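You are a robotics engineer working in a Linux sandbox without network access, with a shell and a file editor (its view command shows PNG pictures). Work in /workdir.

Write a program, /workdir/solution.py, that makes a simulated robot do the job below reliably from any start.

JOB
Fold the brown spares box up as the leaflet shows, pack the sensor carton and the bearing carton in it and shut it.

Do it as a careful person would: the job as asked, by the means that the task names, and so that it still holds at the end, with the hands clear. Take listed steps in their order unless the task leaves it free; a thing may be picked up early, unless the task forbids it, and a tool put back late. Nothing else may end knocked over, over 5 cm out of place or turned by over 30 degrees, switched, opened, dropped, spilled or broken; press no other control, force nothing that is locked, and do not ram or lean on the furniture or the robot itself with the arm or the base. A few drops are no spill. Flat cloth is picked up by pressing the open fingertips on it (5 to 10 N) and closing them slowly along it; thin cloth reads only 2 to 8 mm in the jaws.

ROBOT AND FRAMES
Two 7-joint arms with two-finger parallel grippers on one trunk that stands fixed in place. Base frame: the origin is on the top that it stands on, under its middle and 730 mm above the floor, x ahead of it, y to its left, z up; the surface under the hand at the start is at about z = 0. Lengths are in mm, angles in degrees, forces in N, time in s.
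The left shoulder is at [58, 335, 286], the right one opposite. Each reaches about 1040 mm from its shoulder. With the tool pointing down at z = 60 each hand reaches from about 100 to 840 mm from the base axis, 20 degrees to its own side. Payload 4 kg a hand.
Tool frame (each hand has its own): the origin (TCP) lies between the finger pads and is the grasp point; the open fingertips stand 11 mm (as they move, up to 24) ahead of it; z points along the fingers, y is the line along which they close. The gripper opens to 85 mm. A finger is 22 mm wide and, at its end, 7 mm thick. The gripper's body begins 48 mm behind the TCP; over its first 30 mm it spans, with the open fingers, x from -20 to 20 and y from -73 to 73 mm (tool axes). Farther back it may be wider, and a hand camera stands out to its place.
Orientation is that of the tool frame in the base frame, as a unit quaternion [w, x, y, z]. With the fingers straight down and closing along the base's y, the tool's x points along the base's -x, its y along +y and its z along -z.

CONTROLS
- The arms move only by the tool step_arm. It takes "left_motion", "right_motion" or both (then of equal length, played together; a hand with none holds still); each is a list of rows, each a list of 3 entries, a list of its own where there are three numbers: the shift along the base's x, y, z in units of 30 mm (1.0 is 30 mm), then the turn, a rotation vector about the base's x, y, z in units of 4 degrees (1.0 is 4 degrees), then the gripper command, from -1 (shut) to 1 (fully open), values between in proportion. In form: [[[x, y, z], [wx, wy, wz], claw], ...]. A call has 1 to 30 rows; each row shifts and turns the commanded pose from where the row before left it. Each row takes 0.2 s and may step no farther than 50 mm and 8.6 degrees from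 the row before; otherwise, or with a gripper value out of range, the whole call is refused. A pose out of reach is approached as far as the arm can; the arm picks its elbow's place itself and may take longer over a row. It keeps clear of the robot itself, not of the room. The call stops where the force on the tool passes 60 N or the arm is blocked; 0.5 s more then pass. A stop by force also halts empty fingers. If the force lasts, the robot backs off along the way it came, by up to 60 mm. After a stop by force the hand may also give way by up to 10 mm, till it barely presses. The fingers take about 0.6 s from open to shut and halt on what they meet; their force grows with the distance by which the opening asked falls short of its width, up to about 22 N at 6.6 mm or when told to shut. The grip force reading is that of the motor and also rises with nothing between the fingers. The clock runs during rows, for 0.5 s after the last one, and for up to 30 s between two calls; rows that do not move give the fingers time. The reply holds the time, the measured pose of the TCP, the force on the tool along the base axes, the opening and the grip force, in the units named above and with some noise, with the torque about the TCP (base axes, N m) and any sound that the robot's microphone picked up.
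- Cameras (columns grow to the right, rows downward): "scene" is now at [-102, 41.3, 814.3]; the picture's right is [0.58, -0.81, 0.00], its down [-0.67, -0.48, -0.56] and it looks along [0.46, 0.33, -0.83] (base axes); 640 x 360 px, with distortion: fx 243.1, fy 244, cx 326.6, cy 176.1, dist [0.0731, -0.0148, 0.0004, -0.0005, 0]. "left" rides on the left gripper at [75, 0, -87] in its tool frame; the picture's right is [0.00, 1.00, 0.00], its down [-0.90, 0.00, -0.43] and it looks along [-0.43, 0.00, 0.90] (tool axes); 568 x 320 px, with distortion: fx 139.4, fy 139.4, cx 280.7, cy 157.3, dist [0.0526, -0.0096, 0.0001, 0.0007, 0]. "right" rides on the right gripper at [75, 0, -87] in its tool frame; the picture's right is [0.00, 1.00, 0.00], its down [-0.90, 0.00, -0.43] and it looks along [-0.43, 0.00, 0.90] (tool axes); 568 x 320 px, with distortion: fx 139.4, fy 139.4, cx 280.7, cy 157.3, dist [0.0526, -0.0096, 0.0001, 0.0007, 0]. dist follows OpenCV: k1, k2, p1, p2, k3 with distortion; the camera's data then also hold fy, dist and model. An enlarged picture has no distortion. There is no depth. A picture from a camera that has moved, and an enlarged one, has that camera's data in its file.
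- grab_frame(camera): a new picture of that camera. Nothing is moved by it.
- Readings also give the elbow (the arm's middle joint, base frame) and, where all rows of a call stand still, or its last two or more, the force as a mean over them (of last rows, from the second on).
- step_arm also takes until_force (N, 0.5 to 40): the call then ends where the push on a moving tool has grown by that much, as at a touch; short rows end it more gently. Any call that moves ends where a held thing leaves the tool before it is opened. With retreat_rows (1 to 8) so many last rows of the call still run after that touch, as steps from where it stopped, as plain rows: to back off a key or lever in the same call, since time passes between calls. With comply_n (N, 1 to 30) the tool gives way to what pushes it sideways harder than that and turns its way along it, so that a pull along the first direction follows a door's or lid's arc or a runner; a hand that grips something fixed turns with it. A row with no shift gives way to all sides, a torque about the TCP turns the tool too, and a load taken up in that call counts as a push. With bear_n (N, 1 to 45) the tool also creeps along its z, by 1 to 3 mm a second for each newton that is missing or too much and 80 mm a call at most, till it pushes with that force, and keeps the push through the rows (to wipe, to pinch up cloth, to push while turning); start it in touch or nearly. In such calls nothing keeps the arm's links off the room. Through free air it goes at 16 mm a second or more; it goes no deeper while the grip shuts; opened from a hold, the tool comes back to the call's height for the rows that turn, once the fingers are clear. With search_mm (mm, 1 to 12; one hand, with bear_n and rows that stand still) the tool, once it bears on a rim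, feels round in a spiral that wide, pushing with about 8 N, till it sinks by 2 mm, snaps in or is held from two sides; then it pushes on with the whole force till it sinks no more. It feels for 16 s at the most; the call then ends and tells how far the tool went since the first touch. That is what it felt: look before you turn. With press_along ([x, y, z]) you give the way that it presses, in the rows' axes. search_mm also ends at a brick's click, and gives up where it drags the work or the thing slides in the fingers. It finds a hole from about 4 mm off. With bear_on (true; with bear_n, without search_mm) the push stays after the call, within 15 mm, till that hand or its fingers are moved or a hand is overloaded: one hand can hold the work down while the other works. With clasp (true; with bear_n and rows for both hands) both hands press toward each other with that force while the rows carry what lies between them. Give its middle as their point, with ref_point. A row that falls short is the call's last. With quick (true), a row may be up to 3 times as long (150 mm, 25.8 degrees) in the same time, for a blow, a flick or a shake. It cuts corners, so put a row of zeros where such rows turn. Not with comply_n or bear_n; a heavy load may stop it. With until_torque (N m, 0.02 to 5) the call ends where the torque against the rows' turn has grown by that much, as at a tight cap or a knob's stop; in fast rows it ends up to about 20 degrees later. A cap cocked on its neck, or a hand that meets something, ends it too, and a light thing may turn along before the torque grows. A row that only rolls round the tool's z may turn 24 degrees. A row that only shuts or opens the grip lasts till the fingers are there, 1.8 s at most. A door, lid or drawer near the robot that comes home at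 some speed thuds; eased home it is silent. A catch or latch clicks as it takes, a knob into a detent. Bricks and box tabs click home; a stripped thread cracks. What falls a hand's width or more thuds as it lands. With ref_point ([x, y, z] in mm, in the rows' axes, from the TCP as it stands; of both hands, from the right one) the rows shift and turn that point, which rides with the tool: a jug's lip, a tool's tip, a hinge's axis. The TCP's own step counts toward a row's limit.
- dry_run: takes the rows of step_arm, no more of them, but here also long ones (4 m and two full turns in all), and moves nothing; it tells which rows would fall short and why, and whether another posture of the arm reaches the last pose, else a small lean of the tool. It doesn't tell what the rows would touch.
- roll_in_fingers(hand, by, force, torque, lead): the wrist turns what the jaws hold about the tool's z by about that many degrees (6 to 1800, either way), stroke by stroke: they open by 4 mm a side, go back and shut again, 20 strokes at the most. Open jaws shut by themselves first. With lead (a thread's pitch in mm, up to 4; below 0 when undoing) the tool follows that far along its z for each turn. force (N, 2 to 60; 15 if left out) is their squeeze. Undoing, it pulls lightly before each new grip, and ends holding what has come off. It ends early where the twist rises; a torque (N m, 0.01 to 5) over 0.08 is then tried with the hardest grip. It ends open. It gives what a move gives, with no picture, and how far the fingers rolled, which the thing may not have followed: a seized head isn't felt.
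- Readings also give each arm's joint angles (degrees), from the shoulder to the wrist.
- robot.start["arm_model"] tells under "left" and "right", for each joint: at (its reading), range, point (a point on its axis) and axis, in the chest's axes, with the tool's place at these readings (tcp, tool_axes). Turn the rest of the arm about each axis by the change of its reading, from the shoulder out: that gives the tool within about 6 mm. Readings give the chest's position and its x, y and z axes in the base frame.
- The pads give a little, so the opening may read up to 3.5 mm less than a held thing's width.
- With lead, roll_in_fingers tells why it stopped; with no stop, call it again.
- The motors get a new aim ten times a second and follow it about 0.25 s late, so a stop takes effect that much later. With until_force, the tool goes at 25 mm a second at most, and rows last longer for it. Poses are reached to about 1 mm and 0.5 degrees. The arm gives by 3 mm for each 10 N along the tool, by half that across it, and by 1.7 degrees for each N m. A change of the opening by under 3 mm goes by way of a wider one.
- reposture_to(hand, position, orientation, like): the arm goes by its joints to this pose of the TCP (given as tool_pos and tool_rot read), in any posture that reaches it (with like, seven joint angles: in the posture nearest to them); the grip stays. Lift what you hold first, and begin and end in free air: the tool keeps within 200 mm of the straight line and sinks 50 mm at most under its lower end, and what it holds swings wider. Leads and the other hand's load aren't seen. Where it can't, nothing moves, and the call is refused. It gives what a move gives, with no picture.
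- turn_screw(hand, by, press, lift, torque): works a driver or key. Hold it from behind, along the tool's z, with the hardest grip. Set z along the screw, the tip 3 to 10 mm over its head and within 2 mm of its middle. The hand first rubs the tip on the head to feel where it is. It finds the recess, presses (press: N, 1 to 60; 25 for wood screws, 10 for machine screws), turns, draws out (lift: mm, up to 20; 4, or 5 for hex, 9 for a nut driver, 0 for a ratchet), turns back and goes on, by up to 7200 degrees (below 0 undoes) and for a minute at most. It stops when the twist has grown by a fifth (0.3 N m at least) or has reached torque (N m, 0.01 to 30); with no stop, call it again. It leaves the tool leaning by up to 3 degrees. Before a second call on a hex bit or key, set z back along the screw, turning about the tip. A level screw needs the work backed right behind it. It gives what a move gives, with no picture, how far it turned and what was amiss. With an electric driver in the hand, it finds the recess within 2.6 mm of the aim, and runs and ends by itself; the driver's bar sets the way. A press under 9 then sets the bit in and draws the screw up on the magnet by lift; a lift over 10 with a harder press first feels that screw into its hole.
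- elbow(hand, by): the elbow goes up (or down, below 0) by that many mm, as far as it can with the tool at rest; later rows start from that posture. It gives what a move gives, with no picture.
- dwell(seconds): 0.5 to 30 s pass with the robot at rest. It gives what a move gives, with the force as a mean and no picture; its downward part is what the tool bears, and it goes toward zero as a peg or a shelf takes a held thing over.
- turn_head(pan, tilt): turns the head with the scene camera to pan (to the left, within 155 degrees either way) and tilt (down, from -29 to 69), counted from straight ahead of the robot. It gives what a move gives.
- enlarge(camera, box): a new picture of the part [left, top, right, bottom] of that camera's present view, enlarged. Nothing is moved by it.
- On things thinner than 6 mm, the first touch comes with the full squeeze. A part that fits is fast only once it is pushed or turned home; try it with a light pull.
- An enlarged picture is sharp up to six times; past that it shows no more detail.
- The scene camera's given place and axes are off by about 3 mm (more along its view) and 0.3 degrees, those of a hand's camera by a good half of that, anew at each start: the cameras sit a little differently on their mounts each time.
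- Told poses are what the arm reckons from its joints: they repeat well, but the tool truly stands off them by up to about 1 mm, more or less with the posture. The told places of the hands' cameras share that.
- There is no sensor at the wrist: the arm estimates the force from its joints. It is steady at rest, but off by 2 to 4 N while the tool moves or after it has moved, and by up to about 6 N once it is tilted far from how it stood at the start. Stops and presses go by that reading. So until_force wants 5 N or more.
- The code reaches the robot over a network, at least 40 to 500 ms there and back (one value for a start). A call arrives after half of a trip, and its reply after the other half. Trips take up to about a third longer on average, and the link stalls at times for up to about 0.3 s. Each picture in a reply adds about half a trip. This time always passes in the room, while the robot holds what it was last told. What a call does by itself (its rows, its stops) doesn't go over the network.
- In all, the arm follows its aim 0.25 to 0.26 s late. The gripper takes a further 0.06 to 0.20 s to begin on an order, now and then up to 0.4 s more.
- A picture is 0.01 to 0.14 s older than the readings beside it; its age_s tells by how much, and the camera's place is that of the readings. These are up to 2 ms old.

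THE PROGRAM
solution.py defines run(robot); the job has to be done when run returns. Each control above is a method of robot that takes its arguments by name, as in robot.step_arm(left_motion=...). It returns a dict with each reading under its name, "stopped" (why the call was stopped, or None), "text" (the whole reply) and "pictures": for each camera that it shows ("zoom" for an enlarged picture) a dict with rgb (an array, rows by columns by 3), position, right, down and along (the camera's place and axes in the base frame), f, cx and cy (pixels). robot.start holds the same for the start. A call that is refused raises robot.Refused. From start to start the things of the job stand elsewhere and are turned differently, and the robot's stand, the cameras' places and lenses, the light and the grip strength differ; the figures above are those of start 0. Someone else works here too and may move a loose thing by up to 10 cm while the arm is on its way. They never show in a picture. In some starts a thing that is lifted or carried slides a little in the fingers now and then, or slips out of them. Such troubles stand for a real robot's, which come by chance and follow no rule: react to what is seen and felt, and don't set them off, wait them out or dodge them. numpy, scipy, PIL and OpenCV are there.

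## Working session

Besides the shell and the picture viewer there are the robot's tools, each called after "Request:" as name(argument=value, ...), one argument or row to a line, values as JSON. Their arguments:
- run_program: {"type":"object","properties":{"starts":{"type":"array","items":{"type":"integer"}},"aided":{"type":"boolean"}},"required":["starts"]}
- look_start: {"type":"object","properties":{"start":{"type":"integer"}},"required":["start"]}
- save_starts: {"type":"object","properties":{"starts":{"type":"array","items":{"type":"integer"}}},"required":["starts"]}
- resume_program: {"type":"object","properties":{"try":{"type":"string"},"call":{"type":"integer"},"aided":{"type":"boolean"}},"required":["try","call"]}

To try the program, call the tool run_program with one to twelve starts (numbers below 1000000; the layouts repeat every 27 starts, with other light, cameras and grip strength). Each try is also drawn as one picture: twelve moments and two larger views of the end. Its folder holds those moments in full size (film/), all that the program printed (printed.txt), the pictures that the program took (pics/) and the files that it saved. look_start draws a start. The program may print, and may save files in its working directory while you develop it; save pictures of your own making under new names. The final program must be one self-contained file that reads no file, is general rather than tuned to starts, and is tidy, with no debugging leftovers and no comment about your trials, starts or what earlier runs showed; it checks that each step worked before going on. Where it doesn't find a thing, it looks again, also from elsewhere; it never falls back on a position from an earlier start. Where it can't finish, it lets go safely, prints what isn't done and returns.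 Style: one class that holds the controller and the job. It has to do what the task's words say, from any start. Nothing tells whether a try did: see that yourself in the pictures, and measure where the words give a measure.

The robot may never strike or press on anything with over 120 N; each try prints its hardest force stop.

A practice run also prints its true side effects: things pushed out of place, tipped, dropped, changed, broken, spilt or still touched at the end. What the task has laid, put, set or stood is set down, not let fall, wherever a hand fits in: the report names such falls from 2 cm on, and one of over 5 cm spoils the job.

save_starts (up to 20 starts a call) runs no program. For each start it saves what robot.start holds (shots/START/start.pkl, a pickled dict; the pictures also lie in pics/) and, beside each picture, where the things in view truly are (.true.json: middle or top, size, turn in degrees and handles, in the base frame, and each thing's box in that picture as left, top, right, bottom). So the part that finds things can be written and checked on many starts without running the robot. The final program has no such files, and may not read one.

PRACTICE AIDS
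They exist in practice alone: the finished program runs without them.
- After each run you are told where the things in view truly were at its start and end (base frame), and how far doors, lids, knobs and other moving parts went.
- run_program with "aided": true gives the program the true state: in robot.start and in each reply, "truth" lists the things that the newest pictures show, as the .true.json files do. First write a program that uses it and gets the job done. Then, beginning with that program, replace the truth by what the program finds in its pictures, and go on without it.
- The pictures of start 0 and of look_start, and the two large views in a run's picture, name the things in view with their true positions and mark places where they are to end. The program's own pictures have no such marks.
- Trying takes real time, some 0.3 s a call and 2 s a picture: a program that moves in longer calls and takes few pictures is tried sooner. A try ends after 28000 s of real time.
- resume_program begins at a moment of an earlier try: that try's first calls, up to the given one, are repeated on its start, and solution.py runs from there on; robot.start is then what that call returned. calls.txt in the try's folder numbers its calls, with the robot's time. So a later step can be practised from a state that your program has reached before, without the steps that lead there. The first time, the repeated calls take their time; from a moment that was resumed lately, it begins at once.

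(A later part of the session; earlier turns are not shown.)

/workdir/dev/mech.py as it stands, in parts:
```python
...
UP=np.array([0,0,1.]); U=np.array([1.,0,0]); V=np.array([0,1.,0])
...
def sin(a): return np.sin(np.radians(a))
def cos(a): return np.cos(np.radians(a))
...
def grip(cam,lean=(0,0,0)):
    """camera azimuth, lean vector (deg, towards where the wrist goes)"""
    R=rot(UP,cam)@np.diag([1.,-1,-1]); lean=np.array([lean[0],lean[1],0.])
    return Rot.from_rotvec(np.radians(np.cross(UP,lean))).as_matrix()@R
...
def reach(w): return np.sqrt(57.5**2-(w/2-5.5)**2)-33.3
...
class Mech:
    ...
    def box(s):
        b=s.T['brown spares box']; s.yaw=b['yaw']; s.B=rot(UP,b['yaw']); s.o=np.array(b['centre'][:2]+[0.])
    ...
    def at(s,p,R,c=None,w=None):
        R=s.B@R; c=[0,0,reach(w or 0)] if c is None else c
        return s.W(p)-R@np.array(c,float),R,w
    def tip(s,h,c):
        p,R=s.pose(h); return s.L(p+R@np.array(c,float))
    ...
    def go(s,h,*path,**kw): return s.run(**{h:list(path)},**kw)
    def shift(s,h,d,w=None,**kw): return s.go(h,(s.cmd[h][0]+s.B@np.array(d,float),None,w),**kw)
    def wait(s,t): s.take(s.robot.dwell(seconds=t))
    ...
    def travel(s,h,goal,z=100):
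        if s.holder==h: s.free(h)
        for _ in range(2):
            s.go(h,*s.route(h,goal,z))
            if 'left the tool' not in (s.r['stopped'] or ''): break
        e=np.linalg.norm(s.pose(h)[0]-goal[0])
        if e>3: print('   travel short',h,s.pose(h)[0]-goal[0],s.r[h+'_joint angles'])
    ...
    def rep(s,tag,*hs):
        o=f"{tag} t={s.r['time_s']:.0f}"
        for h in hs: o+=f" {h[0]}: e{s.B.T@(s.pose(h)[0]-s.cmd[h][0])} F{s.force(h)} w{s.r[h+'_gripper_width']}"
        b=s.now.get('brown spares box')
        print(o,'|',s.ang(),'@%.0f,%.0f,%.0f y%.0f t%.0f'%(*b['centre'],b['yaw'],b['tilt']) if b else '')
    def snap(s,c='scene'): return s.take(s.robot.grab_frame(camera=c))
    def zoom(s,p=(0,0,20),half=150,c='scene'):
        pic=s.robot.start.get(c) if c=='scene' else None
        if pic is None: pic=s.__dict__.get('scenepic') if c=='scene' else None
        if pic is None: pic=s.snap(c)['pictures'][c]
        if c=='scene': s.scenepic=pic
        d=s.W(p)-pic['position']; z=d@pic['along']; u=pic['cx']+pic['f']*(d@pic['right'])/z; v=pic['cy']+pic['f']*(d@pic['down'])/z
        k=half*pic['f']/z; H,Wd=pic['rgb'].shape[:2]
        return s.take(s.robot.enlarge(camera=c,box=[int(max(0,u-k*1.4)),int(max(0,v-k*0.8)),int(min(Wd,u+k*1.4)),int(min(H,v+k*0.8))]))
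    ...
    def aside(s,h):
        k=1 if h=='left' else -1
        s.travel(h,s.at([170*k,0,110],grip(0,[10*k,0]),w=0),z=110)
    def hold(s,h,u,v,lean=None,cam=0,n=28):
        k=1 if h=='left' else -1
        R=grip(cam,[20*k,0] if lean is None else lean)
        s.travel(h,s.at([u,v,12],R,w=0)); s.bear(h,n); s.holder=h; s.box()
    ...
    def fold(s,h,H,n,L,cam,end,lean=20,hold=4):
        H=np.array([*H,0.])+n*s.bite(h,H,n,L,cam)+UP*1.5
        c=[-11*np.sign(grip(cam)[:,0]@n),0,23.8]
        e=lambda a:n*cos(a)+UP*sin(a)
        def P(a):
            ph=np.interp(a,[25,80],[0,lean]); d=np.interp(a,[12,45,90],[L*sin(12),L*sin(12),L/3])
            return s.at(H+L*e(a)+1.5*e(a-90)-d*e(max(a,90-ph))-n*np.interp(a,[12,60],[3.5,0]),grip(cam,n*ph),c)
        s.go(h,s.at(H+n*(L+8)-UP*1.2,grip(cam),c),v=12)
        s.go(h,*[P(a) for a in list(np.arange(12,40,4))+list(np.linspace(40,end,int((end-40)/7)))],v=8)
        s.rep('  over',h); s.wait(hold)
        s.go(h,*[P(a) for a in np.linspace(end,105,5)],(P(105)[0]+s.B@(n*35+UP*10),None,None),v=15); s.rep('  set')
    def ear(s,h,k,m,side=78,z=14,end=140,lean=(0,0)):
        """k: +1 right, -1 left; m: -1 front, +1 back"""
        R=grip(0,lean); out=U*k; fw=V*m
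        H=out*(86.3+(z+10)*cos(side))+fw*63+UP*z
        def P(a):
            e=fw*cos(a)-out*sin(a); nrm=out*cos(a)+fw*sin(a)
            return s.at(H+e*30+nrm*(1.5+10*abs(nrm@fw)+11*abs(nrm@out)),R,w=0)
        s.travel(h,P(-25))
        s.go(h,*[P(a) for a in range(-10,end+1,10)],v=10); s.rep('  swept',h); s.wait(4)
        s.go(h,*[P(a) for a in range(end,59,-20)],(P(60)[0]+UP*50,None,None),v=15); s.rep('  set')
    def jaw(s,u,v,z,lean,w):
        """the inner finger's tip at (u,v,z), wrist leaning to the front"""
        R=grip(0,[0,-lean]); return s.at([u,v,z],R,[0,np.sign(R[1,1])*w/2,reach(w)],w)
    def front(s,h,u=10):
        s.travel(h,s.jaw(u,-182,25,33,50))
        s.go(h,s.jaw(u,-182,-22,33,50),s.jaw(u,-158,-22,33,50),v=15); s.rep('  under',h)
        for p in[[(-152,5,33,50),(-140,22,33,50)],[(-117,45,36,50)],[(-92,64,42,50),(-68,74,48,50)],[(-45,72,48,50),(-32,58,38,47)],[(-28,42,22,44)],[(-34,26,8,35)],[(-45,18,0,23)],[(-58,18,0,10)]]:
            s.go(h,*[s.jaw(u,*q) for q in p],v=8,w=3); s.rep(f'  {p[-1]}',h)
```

```bash
cd /workdir; tail -14 runs/010_start11/printed.txt | cut -c1-200; tail -8 runs/011_start11/printed.txt | cut -c1-200; ls runs/017_start11/pics
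```

```text
dwell t=50.2 | RS=51 ([321.0, 317.0, 2.0], 85.0, 0)
push120 t=54.0 | l [83.5  0.5 52.3] e[-0.1  0.5  0.6] F[3.8 1.8 1.1] | RS=119 ([321.0, 317.0, 2.0], 85.0, 0)
back t=67.9 | RS=71 ([321.0, 317.0, 2.0], 85.0, 0)
dwell t=73.5 | RS=71 ([321.0, 318.0, 2.0], 85.0, 0)
push135 t=77.9 | l [77.4  0.6 48.3] e[0.3 0.6 1. ] F[0.8 1.  3.3] | RS=133 ([321.0, 318.0, 2.0], 85.0, 0)
back t=81.8 | RS=74 ([321.0, 318.0, 2.0], 85.0, 0)
dwell t=87.4 | RS=74 ([321.0, 318.0, 2.0], 85.0, 0)
push150 t=92.4 | l [74.2  0.6 45.5] e[2.2 0.6 4.2] F[6.2 2.4 9. ] | RS=140 RBE=-10 RFE=-10 ([321.0, 318.0, 1.0], 85.0, 0)
back t=96.8 | RS=78 RBE=-1 RFE=-1 ([321.0, 318.0, 2.0], 85.0, 0)
dwell t=102.4 | RS=78 RBE=-1 RFE=-1 ([321.0, 318.0, 2.0], 85.0, 0)
push165 t=108.1 | l [71.7  0.9 42.4] e[3.  0.9 8.2] F[11.2  4.2 21.6] | RS=147 RBE=-28 RFE=-28 ([321.0, 318.0, 1.0], 85.0, 0)
back t=113.1 | RS=84 RBE=-17 RFE=-17 ([321.0, 318.0, 2.0], 85.0, 0)
dwell t=118.7 | RS=84 RBE=-17 RFE=-17 ([321.0, 318.0, 2.0], 85.0, 0)
dwell t=149.7 | RS=84 RBE=-17 RFE=-17 ([321.0, 319.0, 2.0], 85.0, 0)
out90 t=206.0 | l [75.6 -0.7 48.3] e[ 1.8 -0.7 -0.2] F[-0.8 -0.1 -0.2] | RS=77 ([321.0, 319.0, 2.0], 85.0, 0)
back t=207.0 | RS=77 ([321.0, 319.0, 2.0], 85.0, 0)
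out80 t=208.4 | l [79.3 -0.4 47.6] e[ 1.1 -0.4 -0.9] F[-1.5  0.2  1.2] | RS=77 ([321.0, 319.0, 2.0], 85.0, 0)
back t=209.4 | RS=77 ([321.0, 319.0, 2.0], 85.0, 0)
out70 t=210.8 | l [84.4  0.3 48.5] e[1.5 0.3 0. ] F[-1.2  0.7  0. ] | RS=69 ([321.0, 319.0, 2.0], 85.0, 0)
back t=211.9 | RS=69 ([321.0, 319.0, 2.0], 85.0, 0)
out50 t=213.5 | l [96.2  0.2 48.6] e[1.4 0.2 0.1] F[-3.  -0.4 -0.1] | RS=48 ([321.0, 319.0, 2.0], 85.0, 0)
back t=214.8 | RS=62 ([321.0, 319.0, 2.0], 85.0, 0)
066_scene.json
066_scene.png
079_scene.json
079_scene.png
080_zoom.json
080_zoom.png
```

View /workdir/runs/017_start11/film.png

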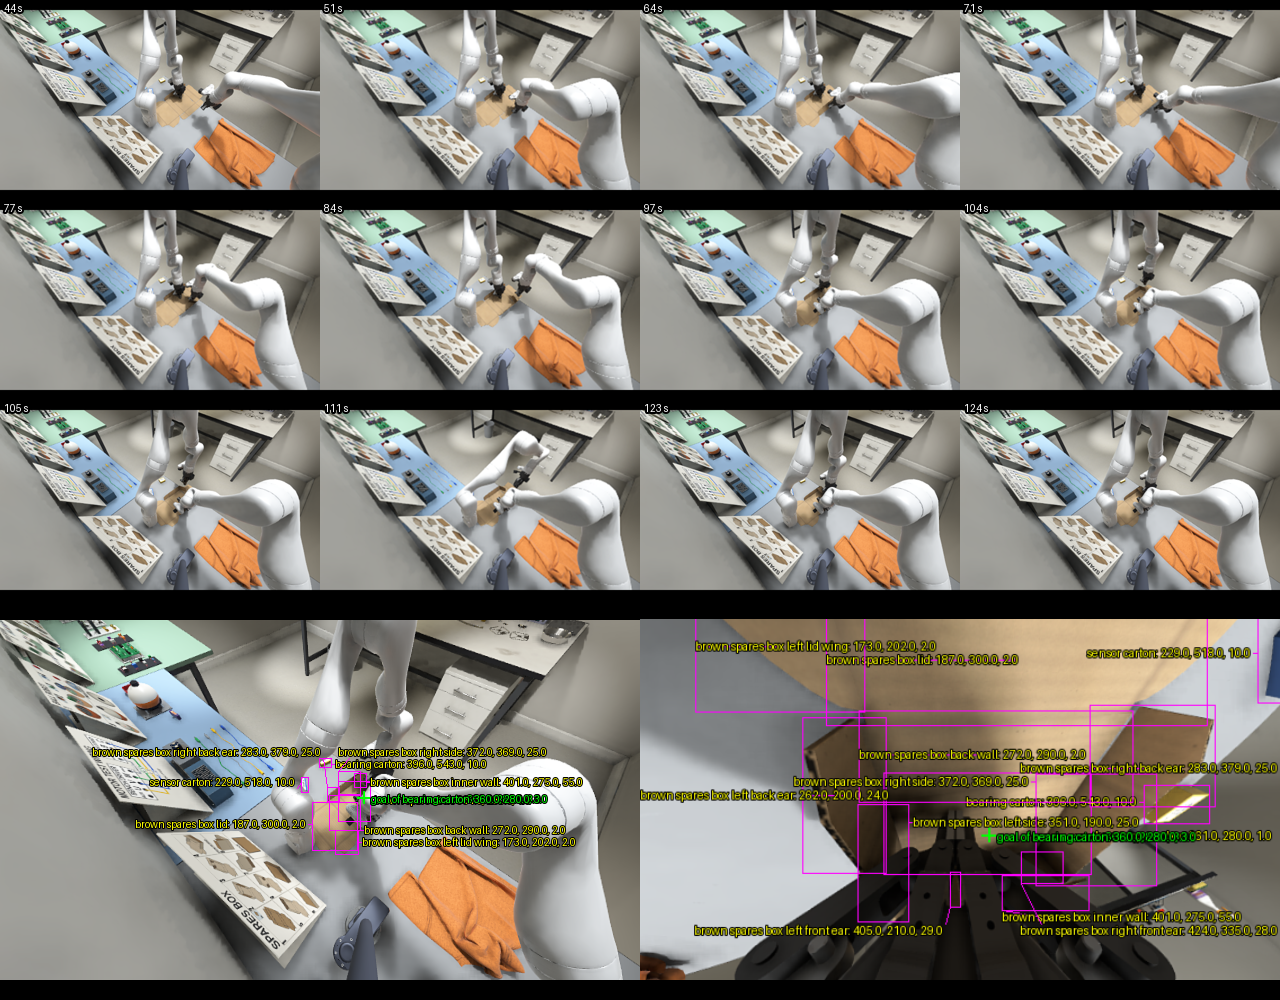

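```bash
cd /workdir; python3 - <<'E'
s=open('dev/mech.py').read()
s=s.replace("d=np.interp(a,[12,45,90],[L*sin(12),L*sin(12),L/3])","d=np.interp(a,[12,45,90,110,140],[L*sin(12),L*sin(12),L/3,L/3,9])")
s=s.replace("""        s.go(h,*[P(a) for a in list(np.arange(12,40,4))+list(np.linspace(40,end,int((end-40)/7)))],v=8)
        s.rep('  over',h); s.wait(hold)
""","""        s.go(h,*[P(a) for a in list(np.arange(12,40,4))+list(np.linspace(40,135,14))],v=8)
        for a in range(142,end+1,7): s.go(h,P(a),v=3); s.rep(f'  over {a}',h)
        s.wait(hold); s.rep('  held',h)
""")
s=s.replace("s.travel(h,P(-25))\n        s.go(h,*[P(a) for a in range(-10,end+1,10)],v=10)","s.travel(h,P(-55))\n        s.go(h,*[P(a) for a in range(-40,end+1,10)],v=10)").replace("side=78","side=88")
open('dev/mech.py','w').write(s)
E
cat > dev/tail.py <<'E'
def run(robot):
    s=Mech(robot); s.snap(); s.box(); s.holder='left'
    s.fold('right',(-86.3,0),-U,48,0,170,hold=6)
    s.aside('left'); s.hold('right',-35,0); s.rep('held','right')
    h='left'; H=np.array([86.3,0,1.5]); n=U; L=48; e=lambda a:n*cos(a)+UP*sin(a); c=[-11,0,23.8]
    P=lambda a:s.at(H+np.interp(a,[110,140],[32,39])*e(a)+1.5*e(a-90),grip(0,n*20),c,0)
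    s.travel(h,P(55)); s.go(h,*[P(a) for a in range(65,136,7)],v=8)
    for a in range(142,185,7): s.go(h,P(a),v=3); s.rep(f'  over {a}',h)
    s.wait(6); s.go(h,*[P(a) for a in np.linspace(180,75,8)],v=15); s.rep('set')
    s.zoom()
E
cat dev/mech.py dev/tail.py > solution.py
```

```text
(no output)
```

Request:
resume_program(
  try="014_start11",
  call=23,
  aided=true,
)

```text
start 11: the program ran to its end; ended at 105 s after 32 calls; force stops 0; side effects: spares is still touched; picture: runs/018_start11/film.png
truly, at the start (base frame, mm): brown spares box middle [320.0, 314.0, 2.0], turned 85.0 degrees; sensor carton middle [229.0, 518.0, 10.0], turned 53.0 degrees; brown spares box inside top [319.0, 315.0, 3.0], turned 85.0 degrees; bearing carton middle [396.0, 543.0, 10.0], turned 164.0 degrees; brown spares box left front ear middle [402.0, 197.0, 2.0], turned to -0.0 degrees (shut 90.0, open 0.0); brown spares box left side middle [310.0, 205.0, 2.0], turned to 0.0 degrees (shut 90.0, open 0.0); brown spares box right side middle [330.0, 424.0, 2.0], turned to 0.0 degrees (shut 90.0, open 0.0); brown spares box left back ear middle [221.0, 213.0, 2.0], turned to 0.0 degrees (shut 90.0, open 0.0); brown spares box right front ear middle [422.0, 416.0, 2.0], turned to -0.0 degrees (shut 90.0, open 0.0); brown spares box right back ear middle [241.0, 432.0, 2.0], turned to 0.0 degrees (shut 90.0, open 0.0); brown spares box front wall middle [410.0, 306.0, 2.0], turned to -0.0 degrees (shut 90.0, open 0.0); brown spares box wall top middle [437.0, 304.0, 2.0], turned to -0.0 degrees (shut 90.0, open 0.0); brown spares box inner wall middle [463.0, 301.0, 2.0], turned to -0.0 degrees (shut 90.0, open 0.0); orange t-shirt middle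 [265.0, -202.0, 13.0], its own corners (two of the hem, then the upper outer ends) [[434.0, -37.0, 16.0], [442.0, -377.0, 8.0], [223.0, -330.0, 1.0], [125.0, -14.0, 5.0]], the middle of its top edge [162.0, -294.0, 2.0], 55% lying open; brown spares box left lid wing middle [134.0, 232.0, 2.0], turned to 0.0 degrees (shut 90.0, open 0.0); brown spares box back wall middle [230.0, 323.0, 2.0], turned to -0.0 degrees (shut 90.0, open 0.0)
truly, at the end (base frame, mm): brown spares box middle [364.0, 275.0, 1.0], turned 84.0 degrees; sensor carton middle [229.0, 518.0, 10.0], turned 53.0 degrees; brown spares box inside top [363.0, 276.0, 3.0], turned 84.0 degrees; bearing carton middle [396.0, 543.0, 10.0], turned 164.0 degrees; brown spares box right side middle [373.0, 359.0, 25.0], turned to 96.0 degrees (shut 90.0, open 0.0); brown spares box left side middle [355.0, 191.0, 25.0], turned to 94.2 degrees (shut 90.0, open 0.0); brown spares box right back ear middle [294.0, 386.0, 27.0], turned to -44.7 degrees (shut 90.0, open 0.0); brown spares box right front ear middle [459.0, 370.0, 27.0], turned to -44.6 degrees (shut 90.0, open 0.0); brown spares box left back ear middle [271.0, 183.0, 26.0], turned to -41.0 degrees (shut 90.0, open 0.0); brown spares box back wall middle [275.0, 285.0, 2.0], turned to 0.2 degrees (shut 90.0, open 0.0); brown spares box left front ear middle [438.0, 163.0, 26.0], turned to -41.0 degrees (shut 90.0, open 0.0); brown spares box front wall middle [454.0, 266.0, 2.0], turned to 0.0 degrees (shut 90.0, open 0.0); brown spares box wall top middle [481.0, 263.0, 2.0], turned to -0.0 degrees (shut 90.0, open 0.0); brown spares box inner wall middle [507.0, 260.0, 2.0], turned to -0.0 degrees (shut 90.0, open 0.0); brown spares box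 lid middle [190.0, 294.0, 2.0], turned to -0.0 degrees (shut 90.0, open 0.0); brown spares box right lid wing middle [198.0, 394.0, 2.0], turned to 0.0 degrees (shut 90.0, open 0.0)
truly, parts that move: brown spares box left front ear turns from 90 (shut) to 0 (open) degrees: -0 at the start, -73.9 to 0.1 on the way, -41 at the end; brown spares box left side turns from 90 (shut) to 0 (open) degrees: 0 at the start, 0 to 159.3 on the way, 94.2 at the end; brown spares box right side turns from 90 (shut) to 0 (open) degrees: 0 at the start, 0 to 161.1 on the way, 96 at the end; brown spares box left back ear turns from 90 (shut) to 0 (open) degrees: 0 at the start, -73.9 to 0.3 on the way, -41 at the end; brown spares box right front ear turns from 90 (shut) to 0 (open) degrees: -0 at the start, -78.9 to -0 on the way, -44.6 at the end; brown spares box right back ear turns from 90 (shut) to 0 (open) degrees: 0 at the start, -78.9 to 0 on the way, -44.7 at the end; brown spares box front wall turns from 90 (shut) to 0 (open) degrees: -0 at the start, -0 to -0 on the way, 0 at the end; brown spares box wall top turns from 90 (shut) to 0 (open) degrees: -0 at the start, -0 to -0 on the way, -0 at the end
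  bite edge 0.5 z 0.1 f0 12.2 f 8.7 t=55 | RS=76 LS=30 @362,273,1 y84 t0
  over 142 t=65 r: e[-1.8  0.7  1.7] F[-7.   1.3  2.9] w0.0 | RS=76 LS=137 LFE=-4 LBE=-4 @363,273,1 y84 t0
  over 149 t=66 r: e[-2.3  0.6  3.1] F[-9.1  1.8  4.4] w0.0 | RS=76 LS=141 LFE=-13 LBE=-13 @363,273,1 y84 t0
  over 156 t=67 r: e[-3.2  0.5  5.3] F[-10.9   1.2   8.6] w0.0 | RS=76 LS=145 LFE=-23 LBE=-23 @363,273,1 y84 t0
  over 163 t=68 r: e[-3.2  0.3  7.3] F[-11.8   1.1  12.6] w0.0 | RS=76 LS=150 LFE=-37 LBE=-37 @363,273,1 y84 t0
  over 170 t=69 r: e[-1.7  0.7  6.4] F[-8.8  3.6  9.4] w0.0 | RS=76 LS=159 LFE=-70 LBE=-70 @363,273,1 y84 t0
  held t=76 r: e[-1.3  0.5  6.1] F[-8.1  3.7  9.8] w0.0 | RS=76 LS=159 LFE=-74 LBE=-74 @363,274,1 y84 t0
  set t=78 | RS=76 LS=94 LFE=-41 LBE=-41 @363,274,1 y84 t0
held t=84 r: e[0. 0. 0.] F[-4.4  4.2 19. ] w0.0 | RS=76 LS=94 LFE=-41 LBE=-41 @364,275,2 y84 t0
  over 142 t=89 l: e[ 3.5 -0.   1.6] F[7.5 1.7 2.3] w0.0 | RS=136 LS=94 RFE=-3 LFE=-41 RBE=-3 LBE=-41 @364,275,1 y84 t0
  over 149 t=90 l: e[ 3.9 -0.1  2.9] F[8.  3.8 6.5] w0.0 | RS=141 LS=94 RFE=-13 LFE=-41 RBE=-13 LBE=-41 @364,275,1 y84 t0
  over 156 t=92 l: e[4.5 0.1 4.9] F[8.1 2.2 9.7] w0.0 | RS=146 LS=94 RFE=-24 LFE=-41 RBE=-24 LBE=-41 @364,275,1 y84 t0
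  over 163 t=92 l: e[ 4.4 -0.1  6.2] F[ 8.6  3.5 13.8] w0.0 | RS=151 LS=94 RFE=-42 LFE=-41 RBE=-42 LBE=-41 @364,275,1 y84 t0
  over 170 t=94 l: e[ 3.2 -0.2  5.7] F[ 7.5  5.  14.6] w0.0 | RS=160 LS=94 RFE=-73 LFE=-41 RBE=-73 LBE=-41 @364,275,1 y84 t0
  over 177 t=95 l: e[ 3.6 -0.2 10. ] F[ 7.9  5.8 23.8] w0.0 | RS=160 LS=94 RFE=-76 LFE=-41 RBE=-76 LBE=-41 @364,275,1 y84 t0
  over 184 t=96 l: e[ 3.5 -0.3 14.3] F[ 8.   6.7 37.3] w0.0 | RS=161 LS=94 RFE=-79 LFE=-41 RBE=-79 LBE=-41 @364,275,1 y84 t0
set t=104 | RS=96 LS=94 RFE=-45 LFE=-41 RBE=-45 LBE=-41 @364,275,1 y84 t0
```

```bash
cd /workdir; tail -3 runs/018_start11/calls.txt; sed -i 's/s.travel(h,P(-55))/s.travel(h,P(-65))/; s/range(-40,end+1,10)/range(-50,end+1,10)/; s/side=88/side=92/' dev/mech.py
cat > dev/tail.py <<'E'
def run(robot):
    s=Mech(robot); s.snap(); s.box(); s.holder='right'
    s.ear('left',1,-1)
    s.aside('right'); s.hold('left',30,10); s.rep('held','left')
    s.ear('right',-1,-1)
    s.aside('left'); s.hold('right',-35,40,lean=[-15,15],cam=90); s.rep('held','right')
    s.zoom()
    s.front('left')
    s.zoom()
E
cat dev/mech.py dev/tail.py > solution.py
```

```text
53 104.4 s step_arm
54 104.5 s grab_frame
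55 104.7 s enlarge
```

Request:
resume_program(
  try="018_start11",
  call=53,
  aided=true,
)

```text
start 11: the program ran to its end; ended at 170 s after 30 calls; force stops 0; side effects: spares is still touched; spares inner is still touched; picture: runs/019_start11/film.png
truly, at the start (base frame, mm): brown spares box middle [320.0, 314.0, 2.0], turned 85.0 degrees; sensor carton middle [229.0, 518.0, 10.0], turned 53.0 degrees; brown spares box inside top [319.0, 315.0, 3.0], turned 85.0 degrees; bearing carton middle [396.0, 543.0, 10.0], turned 164.0 degrees; brown spares box left front ear middle [402.0, 197.0, 2.0], turned to -0.0 degrees (shut 90.0, open 0.0); brown spares box left side middle [310.0, 205.0, 2.0], turned to 0.0 degrees (shut 90.0, open 0.0); brown spares box right side middle [330.0, 424.0, 2.0], turned to 0.0 degrees (shut 90.0, open 0.0); brown spares box left back ear middle [221.0, 213.0, 2.0], turned to 0.0 degrees (shut 90.0, open 0.0); brown spares box right front ear middle [422.0, 416.0, 2.0], turned to -0.0 degrees (shut 90.0, open 0.0); brown spares box right back ear middle [241.0, 432.0, 2.0], turned to 0.0 degrees (shut 90.0, open 0.0); brown spares box front wall middle [410.0, 306.0, 2.0], turned to -0.0 degrees (shut 90.0, open 0.0); brown spares box wall top middle [437.0, 304.0, 2.0], turned to -0.0 degrees (shut 90.0, open 0.0); brown spares box inner wall middle [463.0, 301.0, 2.0], turned to -0.0 degrees (shut 90.0, open 0.0); orange t-shirt middle [265.0, -202.0, 13.0], its own corners (two of the hem, then the upper outer ends) [[434.0, -37.0, 16.0], [442.0, -377.0, 8.0], [223.0, -330.0, 1.0], [125.0, -14.0, 5.0]], the middle of its top edge [162.0, -294.0, 2.0], 55% lying open; brown spares box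 left lid wing middle [134.0, 232.0, 2.0], turned to 0.0 degrees (shut 90.0, open 0.0); brown spares box back wall middle [230.0, 323.0, 2.0], turned to -0.0 degrees (shut 90.0, open 0.0)
truly, at the end (base frame, mm): brown spares box middle [313.0, 266.0, 3.0], turned 89.0 degrees; sensor carton middle [229.0, 518.0, 10.0], turned 53.0 degrees; brown spares box inside top [311.0, 266.0, 5.0], turned 89.0 degrees; bearing carton middle [396.0, 543.0, 10.0], turned 164.0 degrees; brown spares box inner wall middle [441.0, 263.0, 23.0], turned to 70.2 degrees (shut 90.0, open 0.0); brown spares box wall top middle [429.0, 264.0, 2.0], turned to 4.5 degrees (shut 90.0, open 0.0); brown spares box left side middle [310.0, 177.0, 27.0], turned to 85.3 degrees (shut 90.0, open 0.0); brown spares box front wall middle [403.0, 264.0, 3.0], turned to -6.5 degrees (shut 90.0, open 0.0); brown spares box back wall middle [222.0, 268.0, 2.0], turned to 1.9 degrees (shut 90.0, open 0.0); brown spares box left front ear middle [381.0, 204.0, 31.0], turned to 76.1 degrees (shut 90.0, open 0.0); brown spares box left back ear middle [226.0, 162.0, 23.0], turned to -39.0 degrees (shut 90.0, open 0.0); brown spares box right front ear middle [405.0, 348.0, 30.0], turned to 9.7 degrees (shut 90.0, open 0.0); brown spares box right side middle [314.0, 355.0, 27.0], turned to 84.5 degrees (shut 90.0, open 0.0); brown spares box lid middle [137.0, 269.0, 2.0], turned to -0.1 degrees (shut 90.0, open 0.0); brown spares box right back ear middle [235.0, 377.0, 22.0], turned to -53.3 degrees (shut 90.0, open 0.0); brown spares box left lid wing middle [133.0, 170.0, 2.0], turned to 0.4 degrees (shut 90.0, open 0.0)
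truly, parts that move: brown spares box left front ear turns from 90 (shut) to 0 (open) degrees: -0 at the start, -73.9 to 133.2 on the way, 76.1 at the end; brown spares box left side turns from 90 (shut) to 0 (open) degrees: 0 at the start, 0 to 159.3 on the way, 85.3 at the end; brown spares box right side turns from 90 (shut) to 0 (open) degrees: 0 at the start, 0 to 161.1 on the way, 84.5 at the end; brown spares box left back ear turns from 90 (shut) to 0 (open) degrees: 0 at the start, -73.9 to 0.3 on the way, -39 at the end; brown spares box right front ear turns from 90 (shut) to 0 (open) degrees: -0 at the start, -78.9 to 32.2 on the way, 9.7 at the end; brown spares box right back ear turns from 90 (shut) to 0 (open) degrees: 0 at the start, -78.9 to 0 on the way, -53.3 at the end; brown spares box front wall turns from 90 (shut) to 0 (open) degrees: -0 at the start, -8.6 to 1.5 on the way, -6.5 at the end; brown spares box wall top turns from 90 (shut) to 0 (open) degrees: -0 at the start, -0 to 10.6 on the way, 4.5 at the end
  swept t=111 l: e[  7.7 -14.9   5.4] F[ 15.4 -17.8   2.9] w0.0 | RS=99 LS=94 RFE=31 LFE=-41 RBE=-45 LBE=-41 FW=-3 WT=3 @338,256,2 y86 t1
  set t=118 | RS=93 LS=94 RFE=5 LFE=-41 RBE=-45 LBE=-41 @342,256,2 y85 t0
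held t=124 l: e[0. 0. 0.] F[-0.1  0.2 25.4] w0.0 | RS=93 LS=94 RFE=5 LFE=-41 RBE=-45 LBE=-41 @342,255,2 y85 t0
  swept t=130 r: e[0.  0.1 0.8] F[ 0.9 -2.1  0.3] w0.0 | RS=93 LS=88 RFE=5 LFE=133 RBE=-45 LBE=-41 @339,261,2 y83 t0
  set t=138 | RS=93 LS=86 RFE=5 LFE=76 RBE=-44 LBE=-41 @339,260,2 y83 t0
held t=146 r: e[0. 0. 0.] F[-0.1 -1.3 16.2] w0.0 | RS=93 LS=82 RFE=5 LFE=76 RBE=-44 LBE=-41 @339,260,2 y83 t0
  under t=151 l: e[ 1.5 -4.2  0.8] F[  0.9 -10.1   0.1] w49.3 | RS=92 LS=82 RFE=5 LFE=76 RBE=-44 LBE=-41 @338,261,2 y83 t0
  (-140, 22, 33, 50) t=153 l: e[ 3.6 -2.9 -2.1] F[ 3.3 -7.3 -5.3] w48.8 | RS=85 LS=85 RFE=6 LFE=76 RBE=-46 LBE=-40 FW=-3 WT=11 IW=42 BW=3 @337,262,5 y84 t3
  (-117, 45, 36, 50) t=154 l: e[ 4.3 -4.8 -1.4] F[  4.5 -13.4  -4.3] w51.3 | RS=87 LS=91 RFE=6 LFE=76 RBE=-51 LBE=-40 FW=-4 WT=8 IW=53 BW=8 @333,263,12 y85 t8
  (-68, 74, 48, 50) t=156 l: e[  4.1 -16.6  -0.1] F[  4.7 -27.5   1. ] w53.2 | RS=85 LS=85 RFE=6 LFE=76 RBE=-51 LBE=-39 FW=-4 WT=7 IW=58 BW=2 @325,265,4 y87 t2
   stop: stopped in row 7 (left hand): the arm was blocked; the commanded pose is now the measured one
  (-32, 58, 38, 47) t=160 l: e[0. 0. 0.] F[ 1.3 -9.4 -1.1] w48.4 | RS=84 LS=85 RFE=7 LFE=76 RBE=-49 LBE=-39 FW=-5 WT=6 IW=62 BW=2 @324,266,3 y88 t2
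   stop: stopped in row 7 (left hand): the arm was blocked; the commanded pose is now the measured one
  (-28, 42, 22, 44) t=162 l: e[0. 0. 0.] F[ 1.4 -6.5 -1.1] w45.5 | RS=85 LS=85 RFE=8 LFE=76 RBE=-49 LBE=-39 FW=-6 WT=6 IW=66 BW=2 @323,266,4 y88 t2
   stop: stopped in row 6 (left hand): the arm was blocked; the commanded pose is now the measured one
  (-34, 26, 8, 35) t=164 l: e[0. 0. 0.] F[ 0.1 -5.3 -3.5] w36.3 | RS=86 LS=86 RFE=8 LFE=76 RBE=-52 LBE=-38 FW=-8 WT=6 IW=70 BW=4 @321,267,6 y88 t4
   stop: stopped in row 6 (left hand): the arm was blocked; the commanded pose is now the measured one
  (-45, 18, 0, 23) t=167 l: e[0. 0. 0.] F[ 0.8 -4.  -2.4] w23.1 | RS=86 LS=87 RFE=9 LFE=76 RBE=-54 LBE=-39 FW=-9 WT=6 IW=72 BW=4 @319,267,6 y88 t4
   stop: stopped in row 5 (left hand): the arm was blocked; the commanded pose is now the measured one
  (-58, 18, 0, 10) t=169 l: e[0. 0. 0.] F[ 0.7 -5.1 -2.3] w10.3 | RS=85 LS=85 RFE=10 LFE=76 RBE=-59 LBE=-39 FW=-8 WT=5 IW=72 BW=2 @309,266,4 y89 t2
```

```bash
cd /workdir; python3 - <<'E'
s=open('dev/mech.py').read()
i=s.index("    def ear(s"); j=s.index("    def jaw(s")
s=s[:i]+'''    def nudge(s,h,k,to,v=0):
        """push a standing side outwards (to<90) or inwards"""
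        d=1 if to>90 else -1; R=grip(0,[5*k*d,0]); c=[-11*k*d,0,23.8]
        P=lambda a:s.at([k*(86.3+34*cos(a)+1.5*d),v,35],R,c,0)
        s.travel(h,P(90-d*28),z=85); s.go(h,P(to),P(to),v=4); s.rep('  nudge',h); s.go(h,P(90-d*28),v=10)
    def ear(s,h,k,m,z=8,end=140):
        """k: +1 right, -1 left; m: -1 front, +1 back"""
        out=U*k; fw=V*m; R=grip(0,(out+fw)*7)
        H=out*86.3+fw*63+UP*z
        def P(a):
            e=fw*cos(a)-out*sin(a); nrm=out*cos(a)+fw*sin(a)
            return s.at(H+e*30+nrm*(1.5+8*abs(nrm@fw)+10*abs(nrm@out)),R,w=0)
        s.travel(h,P(-65),z=85)
        for a0 in (-50,0,50):
            s.go(h,*[P(a) for a in range(a0,a0+41,10)],v=10); s.rep(f'  {a0+40}',h)
        s.go(h,*[P(a) for a in range(100,end+1,10)],v=10); s.rep('  swept',h); s.wait(4)
        s.go(h,*[P(a) for a in range(end,59,-20)],(P(60)[0]+UP*55,None,None),v=15); s.rep('  set')
'''+s[j:]
open('dev/mech.py','w').write(s)
E
cat > dev/tail.py <<'E'
def run(robot):
    s=Mech(robot); s.snap(); s.box(); s.holder='right'
    s.nudge('left',1,86,-20)
    s.ear('left',1,-1)
    s.nudge('left',1,93,-20)
    s.aside('right'); s.hold('left',30,10); s.rep('held','left')
    s.nudge('right',-1,86,-20)
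    s.ear('right',-1,-1)
    s.nudge('right',-1,93,-20)
    s.aside('left'); s.hold('right',-10,30,lean=[-10,20],cam=90); s.rep('held','right')
    s.zoom()
    s.front('left')
    s.zoom()
E
cat dev/mech.py dev/tail.py > solution.py
```

```text
(no output)
```

Request:
resume_program(
  try="018_start11",
  call=53,
  aided=true,
)

```text
start 11: the program ran to its end; ended at 187 s after 48 calls; force stops 0; side effects: spares is still touched; spares front is still touched; spares inner is still touched; picture: runs/020_start11/film.png
truly, at the start (base frame, mm): brown spares box middle [320.0, 314.0, 2.0], turned 85.0 degrees; sensor carton middle [229.0, 518.0, 10.0], turned 53.0 degrees; brown spares box inside top [319.0, 315.0, 3.0], turned 85.0 degrees; bearing carton middle [396.0, 543.0, 10.0], turned 164.0 degrees; brown spares box left front ear middle [402.0, 197.0, 2.0], turned to -0.0 degrees (shut 90.0, open 0.0); brown spares box left side middle [310.0, 205.0, 2.0], turned to 0.0 degrees (shut 90.0, open 0.0); brown spares box right side middle [330.0, 424.0, 2.0], turned to 0.0 degrees (shut 90.0, open 0.0); brown spares box left back ear middle [221.0, 213.0, 2.0], turned to 0.0 degrees (shut 90.0, open 0.0); brown spares box right front ear middle [422.0, 416.0, 2.0], turned to -0.0 degrees (shut 90.0, open 0.0); brown spares box right back ear middle [241.0, 432.0, 2.0], turned to 0.0 degrees (shut 90.0, open 0.0); brown spares box front wall middle [410.0, 306.0, 2.0], turned to -0.0 degrees (shut 90.0, open 0.0); brown spares box wall top middle [437.0, 304.0, 2.0], turned to -0.0 degrees (shut 90.0, open 0.0); brown spares box inner wall middle [463.0, 301.0, 2.0], turned to -0.0 degrees (shut 90.0, open 0.0); orange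 t-shirt middle [265.0, -202.0, 13.0], its own corners (two of the hem, then the upper outer ends) [[434.0, -37.0, 16.0], [442.0, -377.0, 8.0], [223.0, -330.0, 1.0], [125.0, -14.0, 5.0]], the middle of its top edge [162.0, -294.0, 2.0], 55% lying open; brown spares box left lid wing middle [134.0, 232.0, 2.0], turned to 0.0 degrees (shut 90.0, open 0.0); brown spares box back wall middle [230.0, 323.0, 2.0], turned to -0.0 degrees (shut 90.0, open 0.0)
truly, at the end (base frame, mm): brown spares box middle [369.0, 282.0, 1.0], turned 83.0 degrees; sensor carton middle [229.0, 518.0, 10.0], turned 53.0 degrees; bearing carton middle [396.0, 543.0, 10.0], turned 164.0 degrees; brown spares box wall top middle [433.0, 275.0, 48.0], turned to 96.2 degrees (shut 90.0, open 0.0); brown spares box inner wall middle [421.0, 276.0, 26.0], turned to 62.9 degrees (shut 90.0, open 0.0); brown spares box front wall middle [436.0, 275.0, 25.0], turned to 88.7 degrees (shut 90.0, open 0.0); brown spares box right front ear middle [439.0, 332.0, 25.0], turned to 89.5 degrees (shut 90.0, open 0.0); brown spares box back wall middle [280.0, 293.0, 2.0], turned to 0.2 degrees (shut 90.0, open 0.0); brown spares box left side middle [359.0, 197.0, 25.0], turned to 90.1 degrees (shut 90.0, open 0.0); brown spares box left back ear middle [275.0, 189.0, 25.0], turned to -41.0 degrees (shut 90.0, open 0.0); brown spares box right side middle [379.0, 368.0, 25.0], turned to 90.2 degrees (shut 90.0, open 0.0); brown spares box right back ear middle [300.0, 396.0, 25.0], turned to -44.6 degrees (shut 90.0, open 0.0); brown spares box lid middle [195.0, 303.0, 2.0], turned to -0.2 degrees (shut 90.0, open 0.0); brown spares box left lid wing middle [181.0, 204.0, 2.0], turned to 0.0 degrees (shut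 90.0, open 0.0); brown spares box right lid wing middle [204.0, 402.0, 2.0], turned to 0.0 degrees (shut 90.0, open 0.0); brown spares box lid flap middle [115.0, 312.0, 2.0], turned to -0.0 degrees (shut 90.0, open 0.0)
truly, parts that move: brown spares box left front ear turns from 90 (shut) to 0 (open) degrees: -0 at the start, -41 to 142.3 on the way, 82.2 at the end; brown spares box left side turns from 90 (shut) to 0 (open) degrees: 0 at the start, 0 to 94.2 on the way, 90.1 at the end; brown spares box right side turns from 90 (shut) to 0 (open) degrees: 0 at the start, 0 to 96 on the way, 90.2 at the end; brown spares box left back ear turns from 90 (shut) to 0 (open) degrees: 0 at the start, -41 to 0 on the way, -41 at the end; brown spares box right front ear turns from 90 (shut) to 0 (open) degrees: -0 at the start, -44.6 to 142.4 on the way, 89.5 at the end; brown spares box right back ear turns from 90 (shut) to 0 (open) degrees: 0 at the start, -44.7 to 0 on the way, -44.6 at the end; brown spares box front wall turns from 90 (shut) to 0 (open) degrees: -0 at the start, -0 to 90.6 on the way, 88.7 at the end; brown spares box wall top turns from 90 (shut) to 0 (open) degrees: -0 at the start, -0 to 98.2 on the way, 96.2 at the end
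t0
  nudge t=128 l: e[ 3.8 -0.7  0.2] F[9.5 1.9 1.3] w0.0 | RS=92 LS=94 RFE=82 LFE=-41 RBE=-45 LBE=-41 @369,278,2 y84 t0
held t=134 l: e[0. 0. 0.] F[-1.   3.  24.7] w0.0 | RS=92 LS=94 RFE=82 LFE=-41 RBE=-45 LBE=-41 @368,277,1 y83 t0
  nudge t=138 r: e[ 0.2 -0.7  1.5] F[1.5 0.3 0. ] w0.0 | RS=92 LS=86 RFE=82 LFE=-41 RBE=-45 LBE=-41 @368,277,1 y83 t0
  -10 t=142 r: e[ 0.2 -0.3  0.7] F[-0.6  1.5 -0.6] w0.0 | RS=92 LS=86 RFE=82 LFE=-10 RBE=-45 LBE=-41 @368,277,1 y83 t0
  40 t=144 r: e[ 0.3 -1.1  2. ] F[-2.9 -0.9  0. ] w0.0 | RS=92 LS=87 RFE=82 LFE=38 RBE=-45 LBE=-41 @368,277,1 y83 t0
  90 t=146 r: e[-0.2 -1.2  1.1] F[-0.7 -0.5 -0.2] w0.0 | RS=92 LS=92 RFE=82 LFE=98 RBE=-45 LBE=-41 @368,277,1 y83 t0
  swept t=148 r: e[ 0.3 -0.5  1.6] F[ 1.7 -0.1  2.4] w0.0 | RS=92 LS=88 RFE=82 LFE=142 RBE=-45 LBE=-41 @368,277,1 y83 t0
  set t=155 | RS=92 LS=87 RFE=82 LFE=82 RBE=-45 LBE=-41 @368,277,1 y83 t0
  nudge t=159 r: e[-0.6 -0.6  1.4] F[-1.  -0.2  0.9] w0.0 | RS=92 LS=92 RFE=82 LFE=82 RBE=-45 LBE=-41 @368,277,1 y83 t0
held t=167 r: e[0. 0. 0.] F[-4.1  1.7 16.2] w0.0 | RS=92 LS=92 RFE=82 LFE=82 RBE=-45 LBE=-41 @369,279,2 y83 t0
  under t=172 l: e[ 0.9 -5.   1.7] F[  0.  -11.8   1.5] w49.5 | RS=92 LS=92 RFE=82 RBE=-45 LBE=-41 @369,281,1 y83 t0
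  (-140, 22, 33, 50) t=174 l: e[ 1.2 -3.5  1.3] F[ 1.2 -7.6  1.2] w51.7 | RS=90 LS=90 RFE=82 RBE=-45 LBE=-41 FW=14 WT=14 IW=13 @369,282,1 y83 t0
  (-117, 45, 36, 50) t=176 l: e[ 0.8 -2.   0.8] F[ 0.2 -6.8  1.1] w51.3 | RS=90 LS=90 RFE=82 RBE=-45 LBE=-41 FW=21 WT=40 IW=14 @369,282,1 y83 t0
  (-68, 74, 48, 50) t=178 l: e[ 0.4 -0.8  0.5] F[ 0.  -4.1 -1. ] w50.4 | RS=87 LS=87 RFE=88 RBE=-45 LBE=-41 FW=76 WT=27 IW=5 @369,282,1 y83 t0
  (-32, 58, 38, 47) t=180 l: e[-0.1 -1.6  1.6] F[ 1.2 -4.1  3.6] w47.5 | RS=88 LS=88 RFE=91 RBE=-45 LBE=-41 FW=91 WT=61 IW=12 @369,282,1 y83 t0
  (-28, 42, 22, 44) t=182 l: e[-0.  -0.8  0.8] F[-0.2 -4.8  5.4] w45.1 | RS=90 LS=89 RFE=91 RBE=-45 LBE=-41 FW=91 WT=92 IW=11 @369,282,1 y83 t0
  (-34, 26, 8, 35) t=184 l: e[-0.1  1.1  1.3] F[-1.3 -1.4  4.9] w36.1 | RS=90 LS=90 RFE=90 RBE=-45 LBE=-41 FW=90 WT=98 IW=29 @369,282,1 y83 t0
   stop: stopped in row 3 (left hand): the held thing left the tool; the commanded pose is now the measured one
  (-45, 18, 0, 23) t=186 l: e[0. 0. 0.] F[ 0.4 -1.2  0. ] w24.0 | RS=90 LS=90 RFE=90 RBE=-45 LBE=-41 FW=90 WT=98 IW=54 @369,282,1 y83 t0
  (-58, 18, 0, 10) t=187 l: e[-0.5  5.   0.7] F[0.3 7.2 5. ] w20.0 | RS=90 LS=90 RFE=90 RBE=-45 LBE=-41 FW=89 WT=96 IW=63 @369,282,1 y83 t0
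```

```bash
cd /workdir; tail -7 runs/020_start11/calls.txt; head -9 runs/020_start11/printed.txt | cut -c1-150
cat > dev/tail.py <<'E'
def run(robot):
    s=Mech(robot); s.snap(); s.box(); s.holder='right'; h='left'
    print(s.tip(h,[0,0,reach(20)]),s.r['left_grip_force'])
    s.go(h,(None,None,0),(None,None,0),(None,None,0)); s.rep('shut',h); print(s.r['left_grip_force'])
    for i in range(8):
        s.shift(h,[0,-0.5,1.2]); s.rep(f'up {i}',h)
    s.zoom()
E
cat dev/mech.py dev/tail.py > solution.py
```

```text
95 178.0 s step_arm
96 180.1 s step_arm
97 181.9 s step_arm
98 184.0 s step_arm
99 185.5 s step_arm
100 187.0 s step_arm
101 187.2 s enlarge
   travel short left [ 5.  -0.4 19. ] [4.8, 26.1, 5.3, 126.1, -3.4, 27.6, -80.6]
  nudge t=108 l: e[-5.3 -4.2 17.6] F[-6.9  3.  40.6] w0.0 | RS=96 LS=94 RFE=-45 LFE=-41 RBE=-45 LBE=-41 @369,278,1 y84 t0
  -10 t=113 l: e[-0.9  0.  -0.5] F[ 0.1 -0.4  0.3] w0.0 | RS=95 LS=94 RFE=-4 LFE=-41 RBE=-45 LBE=-41 @369,278,1 y84 t0
  40 t=114 l: e[-0.2 -0.6  0. ] F[ 3.  -0.9  0.2] w0.0 | RS=93 LS=94 RFE=46 LFE=-41 RBE=-45 LBE=-41 @369,278,1 y84 t0
  90 t=116 l: e[-1.3  0.   0. ] F[ 0.5 -1.5 -0.7] w0.0 | RS=92 LS=94 RFE=105 LFE=-41 RBE=-45 LBE=-41 @369,278,1 y84 t0
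  swept t=118 l: e[-1.2  0.3  0.2] F[ 0.4 -2.5  1.2] w0.0 | RS=91 LS=94 RFE=142 LFE=-41 RBE=-45 LBE=-41 @369,278,1 y84 t0
  set t=125 | RS=88 LS=94 RFE=82 LFE=-41 RBE=-45 LBE=-41 @369,278,1 y84 t0
  nudge t=128 l: e[ 3.8 -0.7  0.2] F[9.5 1.9 1.3] w0.0 | RS=92 LS=94 RFE=82 LFE=-41 RBE=-45 LBE=-41 @369,278,2 y84 t0
held t=134 l: e[0. 0. 0.] F[-1.   3.  24.7] w0.0 | RS=92 LS=94 RFE=82 LFE=-41 RBE=-45 LBE=-41 @368,277,1 y83 t0
```

Request:
resume_program(
  try="020_start11",
  call=100,
  aided=true,
)

```text
start 11: the program ran to its end; ended at 196 s after 12 calls; force stops 0; side effects: spares is still touched; spares front is still touched; spares inner is still touched; picture: runs/021_start11/film.png
truly, at the start (base frame, mm): brown spares box middle [320.0, 314.0, 2.0], turned 85.0 degrees; sensor carton middle [229.0, 518.0, 10.0], turned 53.0 degrees; brown spares box inside top [319.0, 315.0, 3.0], turned 85.0 degrees; bearing carton middle [396.0, 543.0, 10.0], turned 164.0 degrees; brown spares box left front ear middle [402.0, 197.0, 2.0], turned to -0.0 degrees (shut 90.0, open 0.0); brown spares box left side middle [310.0, 205.0, 2.0], turned to 0.0 degrees (shut 90.0, open 0.0); brown spares box right side middle [330.0, 424.0, 2.0], turned to 0.0 degrees (shut 90.0, open 0.0); brown spares box left back ear middle [221.0, 213.0, 2.0], turned to 0.0 degrees (shut 90.0, open 0.0); brown spares box right front ear middle [422.0, 416.0, 2.0], turned to -0.0 degrees (shut 90.0, open 0.0); brown spares box right back ear middle [241.0, 432.0, 2.0], turned to 0.0 degrees (shut 90.0, open 0.0); brown spares box front wall middle [410.0, 306.0, 2.0], turned to -0.0 degrees (shut 90.0, open 0.0); brown spares box wall top middle [437.0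, 304.0, 2.0], turned to -0.0 degrees (shut 90.0, open 0.0); brown spares box inner wall middle [463.0, 301.0, 2.0], turned to -0.0 degrees (shut 90.0, open 0.0); orange t-shirt middle [265.0, -202.0, 13.0], its own corners (two of the hem, then the upper outer ends) [[434.0, -37.0, 16.0], [442.0, -377.0, 8.0], [223.0, -330.0, 1.0], [125.0, -14.0, 5.0]], the middle of its top edge [162.0, -294.0, 2.0], 55% lying open; brown spares box left lid wing middle [134.0, 232.0, 2.0], turned to 0.0 degrees (shut 90.0, open 0.0); brown spares box back wall middle [230.0, 323.0, 2.0], turned to -0.0 degrees (shut 90.0, open 0.0)
truly, at the end (base frame, mm): brown spares box middle [372.0, 283.0, 3.0], turned 83.0 degrees; sensor carton middle [229.0, 518.0, 10.0], turned 53.0 degrees; bearing carton middle [396.0, 543.0, 10.0], turned 164.0 degrees; brown spares box wall top middle [434.0, 275.0, 53.0], turned to 71.7 degrees (shut 90.0, open 0.0); brown spares box inner wall middle [429.0, 276.0, 31.0], turned to 101.4 degrees (shut 90.0, open 0.0); brown spares box front wall middle [438.0, 275.0, 28.0], turned to 89.2 degrees (shut 90.0, open 0.0); brown spares box right front ear middle [442.0, 332.0, 28.0], turned to 89.6 degrees (shut 90.0, open 0.0); brown spares box back wall middle [283.0, 294.0, 1.0], turned to 1.6 degrees (shut 90.0, open 0.0); brown spares box left side middle [361.0, 197.0, 27.0], turned to 90.1 degrees (shut 90.0, open 0.0); brown spares box left back ear middle [276.0, 190.0, 24.0], turned to -41.0 degrees (shut 90.0, open 0.0); brown spares box right side middle [383.0, 369.0, 27.0], turned to 90.1 degrees (shut 90.0, open 0.0); brown spares box right back ear middle [304.0, 398.0, 25.0], turned to -44.6 degrees (shut 90.0, open 0.0); brown spares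 box lid middle [198.0, 305.0, 2.0], turned to -0.2 degrees (shut 90.0, open 0.0); brown spares box left lid wing middle [183.0, 207.0, 2.0], turned to 0.0 degrees (shut 90.0, open 0.0); brown spares box right lid wing middle [208.0, 404.0, 2.0], turned to 0.0 degrees (shut 90.0, open 0.0); brown spares box lid flap middle [119.0, 315.0, 2.0], turned to -0.0 degrees (shut 90.0, open 0.0)
truly, parts that move: brown spares box left front ear turns from 90 (shut) to 0 (open) degrees: -0 at the start, -41 to 142.3 on the way, 89.5 at the end; brown spares box left side turns from 90 (shut) to 0 (open) degrees: 0 at the start, 0 to 94.2 on the way, 90.1 at the end; brown spares box right side turns from 90 (shut) to 0 (open) degrees: 0 at the start, 0 to 96 on the way, 90.1 at the end; brown spares box left back ear turns from 90 (shut) to 0 (open) degrees: 0 at the start, -41 to 0 on the way, -41 at the end; brown spares box right front ear turns from 90 (shut) to 0 (open) degrees: -0 at the start, -44.6 to 142.4 on the way, 89.6 at the end; brown spares box right back ear turns from 90 (shut) to 0 (open) degrees: 0 at the start, -44.7 to 0 on the way, -44.6 at the end; brown spares box front wall turns from 90 (shut) to 0 (open) degrees: -0 at the start, -0 to 90.6 on the way, 89.2 at the end; brown spares box wall top turns from 90 (shut) to 0 (open) degrees: -0 at the start, -0 to 98.2 on the way, 71.7 at the end
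[  6.7 -57.7  19.1] 29.7
shut t=188 l: e[ 0.  -0.4  0.1] F[0.7 6.4 5.5] w20.0 | RS=90 LS=90 RFE=90 RBE=-45 LBE=-41 FW=89 WT=96 IW=64 @370,283,1 y83 t0
29.0
up 0 t=189 l: e[-0.  -0.3 -1.1] F[-1.2  6.8  2.6] w20.0 | RS=90 LS=90 RFE=90 RBE=-45 LBE=-41 FW=89 WT=95 IW=64 @370,283,1 y83 t0
up 1 t=190 l: e[ 0.2 -0.1 -2.2] F[-1.9  7.   0.4] w19.6 | RS=90 LS=90 RFE=90 RBE=-45 LBE=-41 FW=89 WT=95 IW=65 @370,283,1 y83 t0
up 2 t=191 l: e[ 0.3  0.2 -3.5] F[-0.7  7.2 -2.1] w19.6 | RS=90 LS=90 RFE=90 RBE=-45 LBE=-41 FW=89 WT=94 IW=66 @370,283,1 y83 t0
up 3 t=192 l: e[ 0.4  0.3 -4.7] F[-0.8  6.6 -3.4] w19.6 | RS=90 LS=90 RFE=90 RBE=-45 LBE=-41 FW=89 WT=93 IW=67 @371,283,1 y83 t0
up 4 t=192 l: e[ 0.5  0.2 -5.7] F[-0.2  5.9 -5.5] w19.1 | RS=90 LS=90 RFE=90 RBE=-45 LBE=-41 FW=89 WT=92 IW=68 @371,283,2 y83 t0
up 5 t=193 l: e[ 0.5  0.4 -6. ] F[-0.4  5.2 -5.7] w18.7 | RS=90 LS=90 RFE=90 RBE=-45 LBE=-41 FW=89 WT=90 IW=72 @371,283,2 y83 t1
up 6 t=194 l: e[ 0.4  0.4 -5.8] F[ 1.   6.3 -5.8] w18.0 | RS=90 LS=90 RFE=90 RBE=-45 LBE=-41 FW=88 WT=87 IW=77 @372,283,3 y83 t1
up 7 t=196 l: e[ 0.4 -1.5 -5.1] F[ 2.2  4.7 -4.1] w13.6 | RS=90 LS=90 RFE=90 RBE=-45 LBE=-41 FW=89 WT=74 IW=98 BW=2 @372,283,3 y83 t1
```

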